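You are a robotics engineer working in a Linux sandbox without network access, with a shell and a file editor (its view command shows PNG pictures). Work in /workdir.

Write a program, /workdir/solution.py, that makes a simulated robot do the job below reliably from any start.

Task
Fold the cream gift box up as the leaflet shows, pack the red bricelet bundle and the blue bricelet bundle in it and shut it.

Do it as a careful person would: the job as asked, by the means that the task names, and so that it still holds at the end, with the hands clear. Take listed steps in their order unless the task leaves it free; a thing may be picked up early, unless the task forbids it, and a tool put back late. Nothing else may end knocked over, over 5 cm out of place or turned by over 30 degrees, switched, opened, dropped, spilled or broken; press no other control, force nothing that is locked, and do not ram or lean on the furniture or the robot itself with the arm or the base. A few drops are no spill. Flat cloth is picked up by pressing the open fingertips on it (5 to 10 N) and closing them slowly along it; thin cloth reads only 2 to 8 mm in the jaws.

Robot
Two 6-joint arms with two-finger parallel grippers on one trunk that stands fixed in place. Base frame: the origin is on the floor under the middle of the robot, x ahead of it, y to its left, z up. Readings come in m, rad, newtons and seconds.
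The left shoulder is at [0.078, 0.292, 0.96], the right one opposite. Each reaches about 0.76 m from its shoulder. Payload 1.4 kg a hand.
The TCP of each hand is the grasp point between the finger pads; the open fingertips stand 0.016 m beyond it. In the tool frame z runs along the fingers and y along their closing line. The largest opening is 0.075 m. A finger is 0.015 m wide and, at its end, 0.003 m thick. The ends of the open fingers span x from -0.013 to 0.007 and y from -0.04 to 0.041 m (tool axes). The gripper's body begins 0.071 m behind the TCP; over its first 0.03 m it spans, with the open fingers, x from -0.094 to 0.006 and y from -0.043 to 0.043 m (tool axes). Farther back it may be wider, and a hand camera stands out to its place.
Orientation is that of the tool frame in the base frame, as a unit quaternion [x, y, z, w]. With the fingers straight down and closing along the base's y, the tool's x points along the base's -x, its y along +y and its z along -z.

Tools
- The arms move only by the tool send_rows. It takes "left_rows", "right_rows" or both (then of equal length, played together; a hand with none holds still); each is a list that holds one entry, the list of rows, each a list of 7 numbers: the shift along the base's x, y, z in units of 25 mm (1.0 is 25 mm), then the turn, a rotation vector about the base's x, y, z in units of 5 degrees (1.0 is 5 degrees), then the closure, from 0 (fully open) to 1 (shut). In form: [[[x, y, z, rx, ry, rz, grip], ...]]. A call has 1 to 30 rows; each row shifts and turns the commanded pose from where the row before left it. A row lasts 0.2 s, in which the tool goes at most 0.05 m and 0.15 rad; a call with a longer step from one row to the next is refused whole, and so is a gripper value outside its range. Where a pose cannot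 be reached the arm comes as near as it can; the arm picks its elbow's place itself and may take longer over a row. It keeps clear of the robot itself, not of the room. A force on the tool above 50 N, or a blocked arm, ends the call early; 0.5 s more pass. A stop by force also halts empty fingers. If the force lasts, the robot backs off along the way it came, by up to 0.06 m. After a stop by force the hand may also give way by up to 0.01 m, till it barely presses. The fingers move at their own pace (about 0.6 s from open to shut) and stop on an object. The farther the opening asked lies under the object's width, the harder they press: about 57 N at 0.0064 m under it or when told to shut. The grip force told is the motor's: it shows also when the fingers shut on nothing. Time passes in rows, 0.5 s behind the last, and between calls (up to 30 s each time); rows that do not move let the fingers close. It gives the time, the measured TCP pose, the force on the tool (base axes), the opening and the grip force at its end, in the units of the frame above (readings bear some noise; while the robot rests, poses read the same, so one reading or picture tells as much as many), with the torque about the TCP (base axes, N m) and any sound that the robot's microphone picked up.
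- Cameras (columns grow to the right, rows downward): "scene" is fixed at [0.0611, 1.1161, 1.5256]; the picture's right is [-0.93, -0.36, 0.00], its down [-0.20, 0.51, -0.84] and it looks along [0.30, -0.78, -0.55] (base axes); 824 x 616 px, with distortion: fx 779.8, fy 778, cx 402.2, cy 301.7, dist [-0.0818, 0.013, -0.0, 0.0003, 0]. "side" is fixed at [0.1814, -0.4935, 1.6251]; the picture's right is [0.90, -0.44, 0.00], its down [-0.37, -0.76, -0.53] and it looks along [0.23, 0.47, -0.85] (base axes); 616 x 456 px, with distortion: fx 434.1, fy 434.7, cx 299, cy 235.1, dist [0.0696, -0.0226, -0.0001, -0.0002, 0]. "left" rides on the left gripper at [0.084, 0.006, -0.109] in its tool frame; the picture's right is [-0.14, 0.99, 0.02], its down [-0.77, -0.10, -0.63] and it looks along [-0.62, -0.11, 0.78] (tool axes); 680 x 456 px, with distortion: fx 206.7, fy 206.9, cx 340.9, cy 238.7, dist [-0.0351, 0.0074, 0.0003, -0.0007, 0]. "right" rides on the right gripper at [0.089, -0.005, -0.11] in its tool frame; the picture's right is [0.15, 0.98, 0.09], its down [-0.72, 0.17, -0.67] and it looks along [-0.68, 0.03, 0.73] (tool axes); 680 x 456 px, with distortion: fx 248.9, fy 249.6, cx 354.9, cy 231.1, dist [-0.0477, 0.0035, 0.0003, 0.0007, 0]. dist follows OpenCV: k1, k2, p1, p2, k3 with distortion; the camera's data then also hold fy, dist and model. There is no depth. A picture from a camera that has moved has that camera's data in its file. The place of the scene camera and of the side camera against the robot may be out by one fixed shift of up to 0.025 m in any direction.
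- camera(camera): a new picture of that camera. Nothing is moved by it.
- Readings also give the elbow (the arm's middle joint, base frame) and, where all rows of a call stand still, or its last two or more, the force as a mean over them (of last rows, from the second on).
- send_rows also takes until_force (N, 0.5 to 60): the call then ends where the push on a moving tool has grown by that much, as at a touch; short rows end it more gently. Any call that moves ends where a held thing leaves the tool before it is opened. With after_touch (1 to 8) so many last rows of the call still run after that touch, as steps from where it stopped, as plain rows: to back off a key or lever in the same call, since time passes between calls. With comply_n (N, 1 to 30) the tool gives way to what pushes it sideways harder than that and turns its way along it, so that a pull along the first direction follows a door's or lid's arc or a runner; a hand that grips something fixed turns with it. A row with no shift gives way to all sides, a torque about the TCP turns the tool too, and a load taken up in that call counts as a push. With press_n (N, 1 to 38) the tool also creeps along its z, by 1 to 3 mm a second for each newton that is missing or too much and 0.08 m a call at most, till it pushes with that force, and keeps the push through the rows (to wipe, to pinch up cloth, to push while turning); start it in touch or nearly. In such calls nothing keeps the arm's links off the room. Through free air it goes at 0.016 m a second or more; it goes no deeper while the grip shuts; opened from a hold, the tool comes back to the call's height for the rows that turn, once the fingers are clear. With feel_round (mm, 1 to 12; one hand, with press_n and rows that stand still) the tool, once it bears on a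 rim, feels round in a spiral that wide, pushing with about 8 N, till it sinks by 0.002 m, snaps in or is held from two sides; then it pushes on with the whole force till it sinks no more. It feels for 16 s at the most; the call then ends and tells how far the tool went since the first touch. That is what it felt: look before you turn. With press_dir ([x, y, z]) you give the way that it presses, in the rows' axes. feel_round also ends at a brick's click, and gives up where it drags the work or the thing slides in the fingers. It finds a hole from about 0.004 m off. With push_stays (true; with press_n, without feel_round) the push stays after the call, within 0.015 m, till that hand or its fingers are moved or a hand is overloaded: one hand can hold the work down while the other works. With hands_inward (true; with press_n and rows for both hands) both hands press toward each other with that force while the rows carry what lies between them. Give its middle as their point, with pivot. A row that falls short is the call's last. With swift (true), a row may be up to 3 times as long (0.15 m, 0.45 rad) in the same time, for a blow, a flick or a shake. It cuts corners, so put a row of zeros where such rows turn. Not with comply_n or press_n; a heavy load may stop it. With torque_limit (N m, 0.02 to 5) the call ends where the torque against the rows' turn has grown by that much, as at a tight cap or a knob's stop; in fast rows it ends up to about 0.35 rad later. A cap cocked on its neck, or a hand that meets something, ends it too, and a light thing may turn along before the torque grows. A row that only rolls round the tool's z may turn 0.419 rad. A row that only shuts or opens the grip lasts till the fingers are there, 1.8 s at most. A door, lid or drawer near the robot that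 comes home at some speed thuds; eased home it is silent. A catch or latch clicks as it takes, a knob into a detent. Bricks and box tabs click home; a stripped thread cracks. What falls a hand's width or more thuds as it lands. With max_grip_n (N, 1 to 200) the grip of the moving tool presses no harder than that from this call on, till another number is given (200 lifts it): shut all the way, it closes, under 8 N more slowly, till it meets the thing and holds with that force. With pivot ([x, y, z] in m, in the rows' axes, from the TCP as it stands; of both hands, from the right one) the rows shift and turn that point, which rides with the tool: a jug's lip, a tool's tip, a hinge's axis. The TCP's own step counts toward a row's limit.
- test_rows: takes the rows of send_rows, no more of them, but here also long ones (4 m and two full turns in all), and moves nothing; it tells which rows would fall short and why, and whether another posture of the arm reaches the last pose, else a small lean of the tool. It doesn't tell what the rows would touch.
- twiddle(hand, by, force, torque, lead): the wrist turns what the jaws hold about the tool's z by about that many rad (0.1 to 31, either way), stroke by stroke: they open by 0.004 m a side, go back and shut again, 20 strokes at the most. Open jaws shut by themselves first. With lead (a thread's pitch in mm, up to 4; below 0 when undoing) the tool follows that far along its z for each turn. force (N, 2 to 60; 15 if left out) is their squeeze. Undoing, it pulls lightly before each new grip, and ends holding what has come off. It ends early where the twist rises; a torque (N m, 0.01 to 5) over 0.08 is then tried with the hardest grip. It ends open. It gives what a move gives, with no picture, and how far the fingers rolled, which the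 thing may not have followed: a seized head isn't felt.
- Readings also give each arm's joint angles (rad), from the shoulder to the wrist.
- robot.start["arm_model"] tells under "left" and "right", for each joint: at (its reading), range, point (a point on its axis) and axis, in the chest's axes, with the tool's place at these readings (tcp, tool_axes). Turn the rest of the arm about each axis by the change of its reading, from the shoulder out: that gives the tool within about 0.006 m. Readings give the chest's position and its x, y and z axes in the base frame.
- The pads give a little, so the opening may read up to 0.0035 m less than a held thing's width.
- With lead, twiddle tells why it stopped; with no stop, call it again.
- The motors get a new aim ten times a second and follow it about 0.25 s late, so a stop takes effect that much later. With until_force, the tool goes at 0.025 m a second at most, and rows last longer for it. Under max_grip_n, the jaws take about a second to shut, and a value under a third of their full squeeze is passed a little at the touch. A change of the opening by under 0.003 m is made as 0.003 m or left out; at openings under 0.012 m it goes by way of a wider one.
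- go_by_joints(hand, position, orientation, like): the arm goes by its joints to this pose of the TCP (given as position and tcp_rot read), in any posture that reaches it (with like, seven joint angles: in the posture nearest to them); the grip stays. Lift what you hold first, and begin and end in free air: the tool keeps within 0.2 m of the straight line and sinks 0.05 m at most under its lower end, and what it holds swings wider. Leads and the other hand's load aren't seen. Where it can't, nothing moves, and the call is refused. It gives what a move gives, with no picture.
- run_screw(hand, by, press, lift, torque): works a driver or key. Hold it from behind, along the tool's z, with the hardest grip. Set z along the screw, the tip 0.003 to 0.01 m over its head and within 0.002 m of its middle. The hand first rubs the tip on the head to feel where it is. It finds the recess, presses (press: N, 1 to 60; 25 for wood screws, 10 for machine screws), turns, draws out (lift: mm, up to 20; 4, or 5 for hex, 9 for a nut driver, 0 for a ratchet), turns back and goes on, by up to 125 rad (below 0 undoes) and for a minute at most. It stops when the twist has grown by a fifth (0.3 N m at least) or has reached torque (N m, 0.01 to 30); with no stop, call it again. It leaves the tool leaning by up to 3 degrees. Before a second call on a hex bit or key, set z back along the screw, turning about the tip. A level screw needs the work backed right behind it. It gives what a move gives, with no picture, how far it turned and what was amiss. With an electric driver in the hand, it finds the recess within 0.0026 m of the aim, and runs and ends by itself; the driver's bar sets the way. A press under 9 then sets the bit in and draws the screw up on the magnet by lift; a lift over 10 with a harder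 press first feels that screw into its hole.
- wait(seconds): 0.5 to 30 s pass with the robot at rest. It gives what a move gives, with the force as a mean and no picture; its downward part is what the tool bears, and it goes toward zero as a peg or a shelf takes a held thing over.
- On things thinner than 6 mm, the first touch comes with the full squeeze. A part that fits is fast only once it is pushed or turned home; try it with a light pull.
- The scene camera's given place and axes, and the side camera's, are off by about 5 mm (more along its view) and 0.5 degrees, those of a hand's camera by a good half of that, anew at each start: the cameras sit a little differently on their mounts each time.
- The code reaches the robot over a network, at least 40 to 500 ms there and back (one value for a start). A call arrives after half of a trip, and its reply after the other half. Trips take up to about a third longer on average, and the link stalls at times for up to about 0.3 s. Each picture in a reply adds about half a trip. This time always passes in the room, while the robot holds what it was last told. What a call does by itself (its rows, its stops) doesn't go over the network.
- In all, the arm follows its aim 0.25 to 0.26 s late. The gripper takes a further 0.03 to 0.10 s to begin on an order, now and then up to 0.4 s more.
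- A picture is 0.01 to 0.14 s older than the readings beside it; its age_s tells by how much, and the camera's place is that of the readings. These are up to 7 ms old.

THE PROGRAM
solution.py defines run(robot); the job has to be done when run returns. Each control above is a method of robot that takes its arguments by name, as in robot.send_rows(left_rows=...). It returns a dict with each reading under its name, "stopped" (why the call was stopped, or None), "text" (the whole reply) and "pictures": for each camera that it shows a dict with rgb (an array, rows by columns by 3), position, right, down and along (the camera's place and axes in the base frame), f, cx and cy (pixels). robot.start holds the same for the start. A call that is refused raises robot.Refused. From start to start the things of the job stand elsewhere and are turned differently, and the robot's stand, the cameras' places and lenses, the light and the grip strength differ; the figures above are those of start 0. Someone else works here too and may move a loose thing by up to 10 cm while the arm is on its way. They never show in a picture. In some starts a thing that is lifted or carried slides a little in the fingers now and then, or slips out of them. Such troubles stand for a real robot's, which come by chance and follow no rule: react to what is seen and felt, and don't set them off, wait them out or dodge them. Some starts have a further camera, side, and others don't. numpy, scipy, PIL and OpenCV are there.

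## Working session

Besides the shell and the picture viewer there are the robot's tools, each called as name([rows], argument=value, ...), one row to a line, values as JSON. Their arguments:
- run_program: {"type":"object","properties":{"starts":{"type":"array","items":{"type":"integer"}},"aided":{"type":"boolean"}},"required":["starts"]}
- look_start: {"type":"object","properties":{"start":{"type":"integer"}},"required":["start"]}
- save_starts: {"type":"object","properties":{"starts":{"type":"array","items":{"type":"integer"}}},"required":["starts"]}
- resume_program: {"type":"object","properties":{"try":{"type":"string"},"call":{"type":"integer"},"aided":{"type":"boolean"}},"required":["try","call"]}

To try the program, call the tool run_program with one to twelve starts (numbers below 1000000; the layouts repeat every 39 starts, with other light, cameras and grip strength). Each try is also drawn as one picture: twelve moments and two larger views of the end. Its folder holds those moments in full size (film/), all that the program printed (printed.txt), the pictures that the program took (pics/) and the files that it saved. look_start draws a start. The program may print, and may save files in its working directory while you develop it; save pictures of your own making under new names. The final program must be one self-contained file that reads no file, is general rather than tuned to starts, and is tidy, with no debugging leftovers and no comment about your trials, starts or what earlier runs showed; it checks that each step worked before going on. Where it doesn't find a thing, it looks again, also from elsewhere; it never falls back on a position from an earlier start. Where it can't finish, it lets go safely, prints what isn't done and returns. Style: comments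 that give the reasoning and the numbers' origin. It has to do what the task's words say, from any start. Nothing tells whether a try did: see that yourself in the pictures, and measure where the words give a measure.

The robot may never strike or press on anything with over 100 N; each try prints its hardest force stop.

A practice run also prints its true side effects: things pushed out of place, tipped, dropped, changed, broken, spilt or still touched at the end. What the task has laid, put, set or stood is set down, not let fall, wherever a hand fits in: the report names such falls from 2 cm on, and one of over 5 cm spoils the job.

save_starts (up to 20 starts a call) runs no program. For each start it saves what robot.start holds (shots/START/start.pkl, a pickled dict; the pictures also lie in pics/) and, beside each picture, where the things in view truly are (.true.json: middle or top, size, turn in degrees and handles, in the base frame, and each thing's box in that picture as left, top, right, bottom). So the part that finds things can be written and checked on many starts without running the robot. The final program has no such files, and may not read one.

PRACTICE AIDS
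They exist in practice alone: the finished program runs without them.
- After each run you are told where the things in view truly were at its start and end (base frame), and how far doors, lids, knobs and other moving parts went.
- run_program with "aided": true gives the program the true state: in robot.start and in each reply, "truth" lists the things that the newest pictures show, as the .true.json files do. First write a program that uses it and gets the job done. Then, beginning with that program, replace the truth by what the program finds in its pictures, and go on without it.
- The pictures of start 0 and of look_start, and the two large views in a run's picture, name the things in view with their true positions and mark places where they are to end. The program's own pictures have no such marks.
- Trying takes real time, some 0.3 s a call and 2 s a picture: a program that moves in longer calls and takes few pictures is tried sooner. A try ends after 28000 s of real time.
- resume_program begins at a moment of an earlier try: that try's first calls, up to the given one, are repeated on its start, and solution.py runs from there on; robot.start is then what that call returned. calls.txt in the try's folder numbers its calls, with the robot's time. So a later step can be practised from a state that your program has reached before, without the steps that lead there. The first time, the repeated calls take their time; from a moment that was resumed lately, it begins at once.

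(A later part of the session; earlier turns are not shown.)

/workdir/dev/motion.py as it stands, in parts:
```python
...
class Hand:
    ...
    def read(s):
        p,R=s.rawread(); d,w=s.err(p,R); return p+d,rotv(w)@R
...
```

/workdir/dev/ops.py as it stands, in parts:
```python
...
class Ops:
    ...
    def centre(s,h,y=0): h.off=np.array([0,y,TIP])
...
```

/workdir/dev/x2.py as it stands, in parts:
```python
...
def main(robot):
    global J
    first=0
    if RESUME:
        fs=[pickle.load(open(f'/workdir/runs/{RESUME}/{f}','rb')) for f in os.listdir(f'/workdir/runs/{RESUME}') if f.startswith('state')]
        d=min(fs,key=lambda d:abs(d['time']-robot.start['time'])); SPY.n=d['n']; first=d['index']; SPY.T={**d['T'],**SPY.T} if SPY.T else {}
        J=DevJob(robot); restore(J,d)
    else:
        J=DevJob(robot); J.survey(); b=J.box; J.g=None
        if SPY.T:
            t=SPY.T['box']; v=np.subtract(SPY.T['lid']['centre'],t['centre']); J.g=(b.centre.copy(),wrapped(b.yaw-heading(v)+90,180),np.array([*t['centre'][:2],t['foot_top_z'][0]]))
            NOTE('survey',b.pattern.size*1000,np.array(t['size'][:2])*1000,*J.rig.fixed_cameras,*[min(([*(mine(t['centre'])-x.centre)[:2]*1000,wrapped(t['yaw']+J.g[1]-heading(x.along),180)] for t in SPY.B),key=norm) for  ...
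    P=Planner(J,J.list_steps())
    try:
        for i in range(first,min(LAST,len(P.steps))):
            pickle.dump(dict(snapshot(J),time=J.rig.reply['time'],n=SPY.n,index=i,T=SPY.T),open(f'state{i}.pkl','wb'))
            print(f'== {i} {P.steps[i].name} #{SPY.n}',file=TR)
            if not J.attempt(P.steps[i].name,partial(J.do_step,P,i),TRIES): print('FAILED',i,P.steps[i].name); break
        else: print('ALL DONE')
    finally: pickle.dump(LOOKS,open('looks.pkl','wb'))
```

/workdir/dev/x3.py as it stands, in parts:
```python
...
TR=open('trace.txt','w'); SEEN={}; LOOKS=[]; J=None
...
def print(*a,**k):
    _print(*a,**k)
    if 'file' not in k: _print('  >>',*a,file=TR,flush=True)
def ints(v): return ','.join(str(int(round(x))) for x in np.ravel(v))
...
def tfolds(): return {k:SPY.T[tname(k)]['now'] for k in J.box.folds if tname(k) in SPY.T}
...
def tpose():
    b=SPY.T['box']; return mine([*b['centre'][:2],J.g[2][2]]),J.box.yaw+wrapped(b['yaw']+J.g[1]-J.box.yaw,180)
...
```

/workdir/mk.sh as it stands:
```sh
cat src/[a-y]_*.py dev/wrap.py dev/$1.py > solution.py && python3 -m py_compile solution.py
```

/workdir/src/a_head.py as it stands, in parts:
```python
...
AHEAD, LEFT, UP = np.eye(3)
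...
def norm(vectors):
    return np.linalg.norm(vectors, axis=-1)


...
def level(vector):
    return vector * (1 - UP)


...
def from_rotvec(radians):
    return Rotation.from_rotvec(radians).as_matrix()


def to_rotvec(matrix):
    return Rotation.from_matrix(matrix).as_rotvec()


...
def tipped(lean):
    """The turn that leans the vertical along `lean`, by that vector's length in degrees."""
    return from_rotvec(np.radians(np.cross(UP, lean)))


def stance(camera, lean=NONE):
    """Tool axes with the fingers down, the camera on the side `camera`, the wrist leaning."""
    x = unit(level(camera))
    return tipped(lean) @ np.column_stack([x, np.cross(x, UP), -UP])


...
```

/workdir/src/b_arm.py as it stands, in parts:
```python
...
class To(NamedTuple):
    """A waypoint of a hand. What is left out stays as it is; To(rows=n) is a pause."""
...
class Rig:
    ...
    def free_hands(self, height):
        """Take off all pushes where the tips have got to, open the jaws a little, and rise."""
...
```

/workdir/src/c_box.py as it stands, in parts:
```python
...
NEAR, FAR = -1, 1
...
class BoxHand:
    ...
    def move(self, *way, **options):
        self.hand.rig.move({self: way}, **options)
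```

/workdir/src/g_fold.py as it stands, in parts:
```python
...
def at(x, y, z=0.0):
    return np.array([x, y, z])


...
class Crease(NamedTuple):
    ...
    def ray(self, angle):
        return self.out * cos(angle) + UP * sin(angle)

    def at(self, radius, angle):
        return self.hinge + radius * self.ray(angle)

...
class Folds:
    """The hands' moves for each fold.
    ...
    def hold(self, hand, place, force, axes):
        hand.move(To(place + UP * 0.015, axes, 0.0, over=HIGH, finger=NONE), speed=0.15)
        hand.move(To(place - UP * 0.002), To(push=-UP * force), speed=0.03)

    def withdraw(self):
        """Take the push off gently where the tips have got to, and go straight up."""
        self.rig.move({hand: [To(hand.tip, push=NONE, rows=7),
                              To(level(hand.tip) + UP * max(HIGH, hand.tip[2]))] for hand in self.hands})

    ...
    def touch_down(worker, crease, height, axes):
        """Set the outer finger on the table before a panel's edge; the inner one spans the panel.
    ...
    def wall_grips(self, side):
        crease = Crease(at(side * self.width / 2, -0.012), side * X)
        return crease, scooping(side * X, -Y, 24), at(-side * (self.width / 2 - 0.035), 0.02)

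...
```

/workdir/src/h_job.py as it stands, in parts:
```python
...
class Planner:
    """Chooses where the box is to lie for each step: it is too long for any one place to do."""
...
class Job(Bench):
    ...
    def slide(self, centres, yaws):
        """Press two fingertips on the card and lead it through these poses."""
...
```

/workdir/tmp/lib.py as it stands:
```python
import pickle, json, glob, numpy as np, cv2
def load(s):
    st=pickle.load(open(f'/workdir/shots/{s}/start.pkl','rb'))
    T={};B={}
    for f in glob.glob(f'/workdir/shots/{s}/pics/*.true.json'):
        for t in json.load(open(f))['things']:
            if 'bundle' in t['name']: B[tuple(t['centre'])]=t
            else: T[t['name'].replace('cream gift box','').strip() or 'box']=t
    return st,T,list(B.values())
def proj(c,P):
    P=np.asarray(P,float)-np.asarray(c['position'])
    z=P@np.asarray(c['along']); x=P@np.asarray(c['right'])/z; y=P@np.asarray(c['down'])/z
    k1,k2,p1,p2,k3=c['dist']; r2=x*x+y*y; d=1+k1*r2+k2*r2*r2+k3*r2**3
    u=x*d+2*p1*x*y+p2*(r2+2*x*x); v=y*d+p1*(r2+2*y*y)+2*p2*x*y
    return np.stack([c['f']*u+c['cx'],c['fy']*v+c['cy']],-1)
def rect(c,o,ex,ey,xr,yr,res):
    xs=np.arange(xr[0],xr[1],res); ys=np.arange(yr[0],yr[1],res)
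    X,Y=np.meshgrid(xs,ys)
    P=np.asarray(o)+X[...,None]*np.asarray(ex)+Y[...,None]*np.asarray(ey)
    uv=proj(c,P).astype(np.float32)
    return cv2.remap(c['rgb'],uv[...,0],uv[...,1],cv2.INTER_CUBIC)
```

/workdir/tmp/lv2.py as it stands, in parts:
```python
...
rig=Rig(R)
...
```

```bash
cd /workdir && cat $(ls -d runs/* | tail -1)/trace.txt | grep -v "twist"
```

```text
== 0 the near side wall up #67
#73 scoop 1.99 133 -1.74 |  | d5,-2,1 | -7,10,73 32,26,-12
#81 pressed -179 0.721 |  | d5,-3,1 | -39,-27,-3 35,25,-12
#87 look q0.34 415,-25,6 nW~0 nFE~-5 nBE~0 |  | d0,0,0
  >> the near side wall up: not yet as it should be
#91 look q0.33 415,-25,6 nW~0 nFE~-5 nBE~0 |  | d0,0,0
#97 scoop 0.765 33.9 -1.67 | nW=23 | d6,-3,2 | -108,-20,20 35,27,-12
#110 pressed 167 1.12 | nW=161 nFE=-77 nBE=-77 | d16,-5,4 | -20,-8,11 45,25,-12
#116 look q0.37 431,-29,10 nW~94 nFE~-40 nBE~-45 | nW=92 nFE=-41 nBE=-41 | d1,0,0
== 1 the far side wall up #116
#122 grip 48.5 |  | d1,0,0 | 50,-375,-1 0,206,131
#124 above 48.5 |  | d1,0,0 | -102,-534,17 0,206,131
#125 down 48.5 |  | d1,0,0 | -103,-533,2 0,206,131
#131 look q0.35 431,-28,10 |  | d1,0,-0
#138 look q0.30 392,-236,4 |  | d1,1,-0
#144 scoop 0.838 35.3 -4.66 | fW=32 | d1,0,-0 | 111,-10,20 -39,29,-13
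#157 pressed 165 0.838 | fW=161 fFE=-78 fBE=-78 | d1,-1,-0 | 34,-10,6 -43,28,-13
#163 look q0.31 395,-240,4 fW~96 fFE~-40 fBE~-45 | fW=93 fFE=-42 fBE=-42 | d0,2,-0
== 2 a back ear in #163
#175 look q0.34 403,-242,7 fBE~87 | fBE=89 | d0,1,-0
== 3 a back ear in #175
#187 look q0.33 402,-242,7 nBE~0 | nBE=93 | d1,2,-0
== 4 a front ear in #187
#199 look q0.33 402,-244,7 nFE~93 | back=-1 lid=1 nFE=94 | d1,2,0
== 5 a front ear in #199
#211 look q0.34 402,-242,7 fFE~90 | fFE=93 | d1,1,0
== 6 the front wall up #211
#218 look q0.37 404,-36,4 |  | d0,1,-1
#225 look q0.37 403,-6,2 |  | d0,2,-0
#227 tilt 2 | nW=88 | d-2,-1,-0 t4 | -9,-218,9 -77,9,51
#232 up  | front=89 rim=7 inner=6 | d-2,-1,1 | -6,-76,92 -5,33,-3
#234 over  | front=78 rim=94 inner=11 nW=90 | d-2,-1,-0 | -6,-61,46 -4,32,-2
#240 look q0.40 403,-4,2 front~46 rim~30 inner~0 | front=49 rim=52 inner=1 | d-2,-3,-1
== 7 the inner wall's tabs home #240
#244 up  | front=89 | d-2,-3,-1 | -10,-87,41 -5,32,-3
#245 over  | rim=95 inner=7 | d-2,-3,-1 | -10,-84,41 -5,32,-3
#248 tuck 17.7 | rim=83 inner=82 nFE=91 | d-2,-3,-1 | -12,-84,13 -5,32,-3
#249 rock 9 | rim=69 inner=111 fFE=90 | d-2,-4,-1 | -10,-83,16 -5,32,-3
#250 rock 8.5 | rim=72 inner=108 | d-1,-5,-0 | -10,-83,15 -4,31,-2
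#251 light 9 |  | d-1,-5,-0 | -10,-83,15 -4,31,-2
#252 light 9.2 |  | d-1,-5,-0 | -11,-83,12 -4,31,-2
  >>    HEARD 253 click, click
#253 slip 9.5 | rim=80 inner=100 | d-1,-5,-0 | -14,-84,5 -4,31,-3
#255 open  |  | d-1,-5,-0 | -6,-84,77 -4,31,-2
#260 look q0.43 401,-3,2 front~82 rim~90 inner~105 |  | d1,-6,1
== 8 the back wall up #260
#262 tilt 8.5 |  | d1,-6,0 t6 | -9,-87,20 -12,352,8
#264 under  | back=4 lid=4 | d2,-9,0 | -10,-88,17 -11,309,9
#265 pinch 2 | back=9 lid=9 flap=26 | d2,-9,0 | -10,-88,18 -8,288,63
#266 arc  | back=85 lid=6 flap=-48 | d1,1,1 t3 | -9,-80,18 -9,85,226
#267 arc  | back=4 lid=0 flap=40 | d2,1,0 t1 | -9,-82,18 -9,305,28
#274 look q0.46 401,-21,1 back~3 lid~9 flap~12 | back=10 flap=18 | d1,0,-0
== 9 the lid's flap in #274
  >>    !! ['right ow 9 (row 9: the arm would meet the other arm; short by 0.017 m and 0.035 rad)']
  >> the lid's flap in: a move ended early (out of room)
#283 look q0.46 401,-19,2 flap~20 |  | d1,-1,-0
  >>    !! ['right ow 8 (row 8: the arm would meet the other arm; short by 0.004 m and 0.0 rad)']
  >> the lid's flap in: a move ended early (out of room)
#292 look q0.47 401,-19,2 flap~20 |  | d1,-1,-1
  >>    !! ['right ow 9 (row 9: the arm would meet the other arm; short by 0.028 m and 0.052 rad)']
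  >> the lid's flap in: a move ended early (out of room)
  >> FAILED 9 the lid's flap in
```

```bash
cd /workdir; cat > tmp/lag.py <<'E'
exec(open('/workdir/tmp/off.py').read())
for run in sys.argv[1:]:
    L=pickle.load(open(f'/workdir/runs/{run}/log.pkl','rb')); rd=lambda r,h:[np.array(r[h+'_position']),Rotation.from_quat(r[h+'_tcp_rot']).as_matrix()]
    C={h:rd(L[0][2],h) for h in('left','right')}; ok=[]; prev=L[0][2]
    for i,(n,k,r) in enumerate(L):
        if n=='go_by_joints': C[k['hand']]=rd(r,k['hand'])
        if n!='send_rows': continue
        st=r['stopped']; last=int(st.split()[3]) if st else 99
        for h in C:
            if h+'_rows' not in k: continue
            c0=C[h][0].copy()
            for row in k[h+'_rows'][0][:last]: C[h]=[C[h][0]+np.array(row[:3])*.025,from_rotvec(np.radians(row[3:6])*5)@C[h][1]]
            p,R=rd(prev if st else r,h); e=(round(norm(C[h][0]-p)*1000),round(np.degrees(norm(to_rotvec(C[h][1]@R.T)))),round(norm(c0-rd(prev,h)[0])*1000),len(k[h+'_rows'][0]),h[0],i)
            if st: print('STOP',st[11:32],e); C[h]=rd(r,h)
            else: ok.append(e)
        if st: C={h:rd(r,h) for h in C}
        prev=r
    print(sorted(ok)[::-1][:14])
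E
python3 tmp/lag.py 071_start9 074_start9
```

```text
STOP row 1 (right hand): t (144, 27, 115, 1, 'r', 6)
STOP row 1 (right hand): t (161, 30, 139, 1, 'r', 45)
STOP row 16 (left hand): t (217, 39, 98, 16, 'l', 71)
STOP row 16 (left hand): t (177, 33, 22, 16, 'r', 71)
STOP row 1 (right hand): t (153, 29, 132, 1, 'r', 98)
[(208, 38, 103, 16, 'l', 97), (207, 38, 99, 16, 'l', 83), (207, 37, 108, 16, 'l', 110), (205, 37, 108, 16, 'l', 130), (203, 37, 94, 16, 'l', 64), (199, 36, 92, 16, 'l', 57), (193, 35, 88, 16, 'l', 44), (185, 34, 83, 16, 'l', 37), (179, 32, 80, 16, 'l', 5), (177, 33, 81, 16, 'l', 18), (173, 30, 171, 1, 'r', 118), (171, 30, 173, 1, 'r', 119), (171, 30, 170, 1, 'r', 117), (170, 30, 168, 1, 'r', 116)]
[(207, 33, 207, 1, 'l', 81), (207, 33, 186, 9, 'l', 78), (199, 32, 120, 16, 'l', 76), (186, 30, 199, 25, 'l', 77), (167, 29, 149, 25, 'l', 30), (163, 29, 145, 25, 'l', 6), (149, 25, 82, 16, 'l', 29), (145, 25, 80, 16, 'l', 5), (144, 25, 144, 1, 'l', 34), (143, 25, 167, 9, 'l', 31), (139, 24, 163, 9, 'l', 7), (139, 24, 139, 1, 'l', 10), (133, 31, 75, 25, 'r', 77), (130, 10, 130, 15, 'r', 219)]
```

```bash
cd /workdir && sed -i "s/; e=(round(norm(C\[h\]\[0\]-p)\*1000),.*/; A=Arm(1 if h=='left' else -1); dq=A.joints(*C[h])-A.joints(p,R); e=(int(abs(dq).max()*1000),' '.join(str(int(x*100)) for x in dq),h[0],i)/; s/\[:14\]/[:10]/" tmp/lag.py && python3 tmp/lag.py 071_start9 074_start9
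```

```text
STOP row 1 (right hand): t (289, '-7 -5 -8 -28 13 -10', 'r', 6)
STOP row 1 (right hand): t (328, '-5 0 -14 -32 2 -12', 'r', 45)
STOP row 16 (left hand): t (397, '6 19 8 39 2 -6', 'l', 71)
STOP row 16 (left hand): t (389, '0 4 -19 -38 -1 -7', 'r', 71)
STOP row 1 (right hand): t (268, '0 1 -18 -26 -11 -10', 'r', 98)
[(387, '5 18 7 38 -4 -5', 'l', 97), (385, '5 18 8 38 -1 -4', 'l', 83), (385, '-2 -3 -9 -38 9 -8', 'r', 20), (380, '-2 -4 -9 -38 9 -8', 'r', 21), (378, '-2 -5 -9 -37 9 -8', 'r', 24), (377, '-2 -5 -9 -37 9 -8', 'r', 23), (377, '-1 -5 -9 -37 9 -8', 'r', 25), (375, '-2 -5 -9 -37 9 -8', 'r', 22), (374, '6 17 7 37 -5 -5', 'l', 110), (371, '-2 -1 -10 -37 9 -8', 'r', 19)]
[(387, '2 2 10 38 -2 6', 'r', 77), (332, '10 33 -18 -25 -3 24', 'r', 217), (330, '10 33 -17 -25 -3 24', 'r', 219), (329, '10 32 -17 -24 -2 23', 'r', 226), (324, '10 32 -16 -24 -2 23', 'r', 228), (286, '1 18 9 28 15 -5', 'l', 78), (285, '1 18 9 28 15 -5', 'l', 81), (279, '8 26 -7 -27 -3 21', 'r', 208), (274, '8 25 -6 -27 -3 21', 'r', 210), (262, '1 14 7 13 26 -6', 'l', 10)]
```

```bash
cd /workdir && python3 - <<'E'
s=open('dev/x2.py').read()
s=s[:s.index("    P=Planner(J")]+'''    F=Folds(J); b=J.box; worker,holder=J.hands; H=b.height; c0=b.centre.copy()
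    for lean,under,P in [(24,6,11),(24,6,14),(10,6,11),(10,6,14),(0,6,12)]*3:
        b.centre,b.yaw=tpose()
        if norm(b.centre-c0)>.02: J.slide(np.linspace(b.centre,c0,7),np.linspace(b.yaw,4,7)); b.centre,b.yaw=tpose()
        crease,axes,place=F.wall_grips(NEAR); out=crease.out; axes=tipped(out*under)@stance(-Y,-Y*lean); held=-UP*26; Fr=lambda:ints(np.array(J.rig.reply['right_wrist_force'])@b.axes); w=lambda:tfolds()['wall',NEAR]
        try:
            F.hold(holder,place,26,stance(-Y*.3-X,Y*30+X*4)); crease=F.touch_down(worker,crease,H,axes)
            toward=level(holder.aim-worker.tip); aside=toward/-(toward@out)+out
            J.rig.move({worker:[To(crease.at(H+.011,0),push=-UP*2.5,rows=2),To(crease.at(H-.002,0),push=(aside-out)*3-UP*2,rows=7),To(push=(aside-out)*8-UP*2,rows=7)],holder:[To(rows=9),To(push=held-(aside-out)*5,rows=7)]})
            A=[]
            for a in range(3,40,3):
                p=np.interp(a,[4,22],[8,P]); f=Fr(); d=norm(tpose()[0]-b.centre)*1000; z=(worker.tip-crease.at(H,w()))[2]*1000
                J.rig.move({worker:[To(crease.at(H-.002,a),push=crease.ray(a+90)*np.interp(a,[0,20],[-2,4])+(aside-crease.ray(a))*p,rows=2)],holder:[To(push=held-(aside-out)*(p-3),rows=2)]}); A.append(f'{z:.1f}>{w():.0f}')
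                if w()>=16 or (worker.tip-crease.at(H,0))@out<-.03: break
            print(lean,under,P,*A[:1],*A[-4:],f'a{a} F{f} d{d:.0f}',file=TR); F.withdraw()
        except Setback as e: print(e,file=TR); J.rig.free_hands(.87)
'''
open('dev/x3.py','w').write(s)
E
sh mk.sh x3; python3 tmp/lv2.py 074_start9 270 275 | cut -c1-140
```

```text
#270 t669 box 0,0,0 |r -7,-92,88 -7,-62,87 w30 F-3,-1,-2 |l -11,324,110 -12,346,89 w30 F-3,0,-1 | lf=18 iw=99 wt=80 rfe=90 fw=90 lfe=90 rs=9
#271 t673 box 0,0,0 |r 16,-115,128 -11,-45,135 w75 F-2,0,-2 |l -41,202,132 32,219,136 w75 F5,-1,1 |  
#275 t677 box 0,0,0 |r 0,114,96 -2,128,101 w15 F-5,-6,-1 |l -41,202,132 32,219,136 w75 F4,0,0 |  
```

resume_program(try="068_start9", call=67, aided=true)

```text
start 9: the program ran to its end; ended at 495 s after 172 calls; force stops 0; side effects: none; picture: runs/075_start9/film.png
truly, at the start (base frame, m): cream gift box middle [0.405, -0.016, 0.738], turned 6.0 degrees; bricelet bundle middle [0.553, -0.382, 0.749], turned -113.0 degrees; cream gift box inside top [0.405, -0.015, 0.739], turned 6.0 degrees; bricelet bundle middle [0.401, 0.48, 0.749], turned -152.0 degrees; cream gift box lid middle [0.384, 0.196, 0.738], turned to 0.0 degrees (shut 90.0, open 0.0); cream gift box left lid wing middle [0.293, 0.191, 0.738], turned to 0.0 degrees (shut 90.0, open 0.0); cream gift box back wall middle [0.394, 0.093, 0.738], turned to -0.0 degrees (shut 90.0, open 0.0); cream gift box left back ear middle [0.294, 0.082, 0.738], turned to 0.0 degrees (shut 90.0, open 0.0); cream gift box lid flap middle [0.375, 0.296, 0.738], turned to 0.0 degrees (shut 90.0, open 0.0); cream gift box right lid wing middle [0.475, 0.209, 0.738], turned to 0.0 degrees (shut 90.0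, open 0.0); cream gift box right back ear middle [0.495, 0.102, 0.738], turned to 0.0 degrees (shut 90.0, open 0.0); cream gift box left side middle [0.304, -0.026, 0.738], turned to -0.0 degrees (shut 90.0, open 0.0); cream gift box right side middle [0.506, -0.007, 0.738], turned to -0.0 degrees (shut 90.0, open 0.0); cream gift box front wall middle [0.416, -0.125, 0.738], turned to -0.0 degrees (shut 90.0, open 0.0); cream gift box left front ear middle [0.315, -0.134, 0.738], turned to -0.0 degrees (shut 90.0, open 0.0); cream gift box inner wall middle [0.421, -0.182, 0.738], turned to -0.0 degrees (shut 90.0, open 0.0)
truly, at the end (base frame, m): cream gift box middle [0.402, -0.005, 0.738], turned 17.0 degrees; bricelet bundle middle [0.553, -0.382, 0.749], turned -113.0 degrees; cream gift box inside top [0.401, -0.003, 0.739], turned 17.0 degrees; bricelet bundle middle [0.401, 0.48, 0.749], turned -152.0 degrees; cream gift box back wall middle [0.369, 0.1, 0.738], turned to -0.0 degrees (shut 90.0, open 0.0); cream gift box right back ear middle [0.466, 0.13, 0.738], turned to 0.0 degrees (shut 90.0, open 0.0); cream gift box right side middle [0.499, 0.026, 0.738], turned to 1.3 degrees (shut 90.0, open 0.0); cream gift box left side middle [0.305, -0.035, 0.741], turned to 7.1 degrees (shut 90.0, open 0.0); cream gift box left back ear middle [0.273, 0.069, 0.741], turned to -0.4 degrees (shut 90.0, open 0.0); cream gift box lid middle [0.338, 0.199, 0.738], turned to 0.0 degrees (shut 90.0, open 0.0); cream gift box right lid wing middle [0.424, 0.23, 0.738], turned to 0.4 degrees (shut 90.0, open 0.0); cream gift box front wall middle [0.435, -0.109, 0.738], turned to 0.0 degrees (shut 90.0, open 0.0); cream gift box right front ear middle [0.531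, -0.077, 0.738], turned to -0.0 degrees (shut 90.0, open 0.0); cream gift box left front ear middle [0.338, -0.138, 0.741], turned to -0.4 degrees (shut 90.0, open 0.0); cream gift box wall top middle [0.444, -0.137, 0.738], turned to -0.0 degrees (shut 90.0, open 0.0); cream gift box left lid wing middle [0.25, 0.175, 0.738], turned to 0.0 degrees (shut 90.0, open 0.0)
truly, parts that move: cream gift box lid turns from 90 (shut) to 0 (open) degrees: 0 at the start, 0 to 0 on the way, 0 at the end; cream gift box left lid wing turns from 90 (shut) to 0 (open) degrees: 0 at the start, 0 to 0 on the way, 0 at the end; cream gift box back wall turns from 90 (shut) to 0 (open) degrees: -0 at the start, -0 to -0 on the way, -0 at the end; cream gift box left back ear turns from 90 (shut) to 0 (open) degrees: 0 at the start, -0.4 to 0 on the way, -0.4 at the end; cream gift box lid flap turns from 90 (shut) to 0 (open) degrees: 0 at the start, 0 to 0 on the way, -0 at the end; cream gift box right lid wing turns from 90 (shut) to 0 (open) degrees: 0 at the start, 0 to 0.4 on the way, 0.4 at the end; cream gift box right back ear turns from 90 (shut) to 0 (open) degrees: 0 at the start, 0 to 0 on the way, 0 at the end; cream gift box left side turns from 90 (shut) to 0 (open) degrees: -0 at the start, -0 to 18.9 on the way, 7.1 at the end
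```

```bash
cd /workdir && cat $(ls -d runs/* | tail -1)/trace.txt
```

```text
24 6 11 0.8>0 2.0>10 2.2>13 2.3>15 2.1>17 a24 F-11,-2,-5 d1
24 6 14 -0.2>1 0.9>10 1.1>13 1.1>14 1.3>16 a24 F-14,-2,-4 d0
10 6 11 -2.4>4 -1.5>8 -1.5>11 -1.4>13 -1.1>16 a18 F-10,-1,-4 d1
10 6 14 -3.5>5 -2.0>11 -2.3>13 -1.9>16 -1.8>19 a21 F-14,-3,-4 d1
a move ended early (stopped in row 2 (left hand): the arm was blocked (hand on something outside); the commanded pose is now the measured one)
24 6 11 -1.0>3 -0.4>8 -0.3>12 -0.1>14 0.0>16 a15 F-8,-2,-5 d1
24 6 14 -3.2>5 -2.6>10 -2.4>13 -2.4>16 -2.3>18 a15 F-10,-3,-4 d1
10 6 11 -3.6>6 -3.6>6 -3.1>11 -2.5>13 -2.5>16 a12 F-7,0,-4 d1
10 6 14 -2.4>5 -1.9>10 -1.4>12 -1.5>15 -1.4>18 a15 F-10,-2,-2 d1
0 6 12 -3.5>7 -3.5>7 -3.0>11 -2.9>13 -2.8>17 a12 F-7,-1,-3 d1
24 6 11 -3.9>6 -3.9>6 -2.9>11 -2.8>14 -2.7>17 a12 F-8,-1,-4 d0
24 6 14 -2.7>6 -2.2>12 -2.0>12 -1.9>15 -1.7>19 a15 F-11,-2,-4 d1
10 6 11 -3.8>7 -3.8>7 -3.4>11 -3.1>14 -2.9>17 a12 F-6,1,-3 d1
10 6 14 -4.3>7 -4.3>7 -3.7>11 -3.1>14 -3.3>17 a12 F-5,2,-4 d0
0 6 12 19.6>7 19.6>7 19.4>7 a6 F-16,-8,10 d1
```

```bash
cd /workdir; python3 tmp/lv2.py 074_start9 164 171 | cut -c1-130; python3 tmp/lv2.py 070_start9 190 193 | cut -c1-100
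```

```text
#164 t385 box 0,0,0 |r 10,-125,128 -13,-54,135 w75 F6,0,0 |l -2,215,14 w0 F-1,0,2 | rfe=-42 lfe=-41 rs=93 rbe=-42 ls=91 lbe=-41 
#165 t388 box 0,0,0 |r 10,-125,128 -13,-54,135 w75 F4,0,1 |l -1,217,-4 w0 F-3,2,13 |  
#166 t392 box 0,0,0 |r 59,101,73 126,114,73 w69 F2,-1,1 |l -1,217,-4 w0 F-3,2,13 |  
#167 t395 box 0,0,0 |r 69,117,31 w2 F0,0,0 |l -1,217,-4 w0 F-3,1,13 | rs=90 rbe=10 
#168 t402 box 9,-4,3 |r 61,48,31 w2 F5,4,-1 |l 0,219,-4 w0 F-2,2,11 | rbe=156 
#169 t403 box 9,-4,3 |r 61,48,31 w2 F5,4,0 |l 0,219,-4 w0 F-2,2,11 |  
#170 t407 box 9,-4,3 |r 36,66,32 34,86,32 w20 F-1,0,1 |l 0,219,-4 w0 F-2,2,13 | rbe=89 
#171 t410 box 9,-3,3 |r 37,64,87 35,83,87 w20 F-2,0,-2 |l 2,216,90 w0 F0,0,-4 |  
#190 t440 box 0,0,0 |r 54,112,72 125,123,71 w72 F0,-1,2 |l 0,217,-4 w0 F-3,2,12 | rfe=-42 lfe=-41 rs
#191 t442 box 1,-1,0 |r 70,122,32 w2 F6,1,0 |l -1,218,-4 w0 F-3,2,11 | rs=90 rbe=10 
#192 t449 box 1,-1,0 |r 62,44,32 w2 F1,2,0 |l -1,218,-3 w0 F-3,2,12 | rbe=161 
#193 t450 box 1,-1,0 |r 62,44,32 w2 F2,2,1 |l -1,218,-3 w0 F-3,3,12 |  
```

```bash
cd /workdir && cat mk.sh && wc -l src/* dev/*
```

```text
cat src/[a-y]_*.py dev/wrap.py dev/$1.py > solution.py && python3 -m py_compile solution.py
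    96 src/a_head.py
   315 src/b_arm.py
   179 src/c_box.py
   332 src/d_see.py
   139 src/e_table.py
   130 src/f_bench.py
   384 src/g_fold.py
   329 src/h_job.py
     1 dev/cal.py
    19 dev/e1.py
    22 dev/e10.py
     7 dev/e11.py
    12 dev/e12.py
   114 dev/e13.py
    17 dev/e14.py
    19 dev/e2.py
    25 dev/e3.py
    15 dev/e4.py
    29 dev/e5.py
    26 dev/e6.py
    31 dev/e7.py
     9 dev/e8.py
     9 dev/e9.py
    29 dev/ik.py
   144 dev/motion.py
    79 dev/ops.py
    32 dev/wrap.py
     7 dev/x1.py
    57 dev/x2.py
    65 dev/x3.py
  2672 total
```

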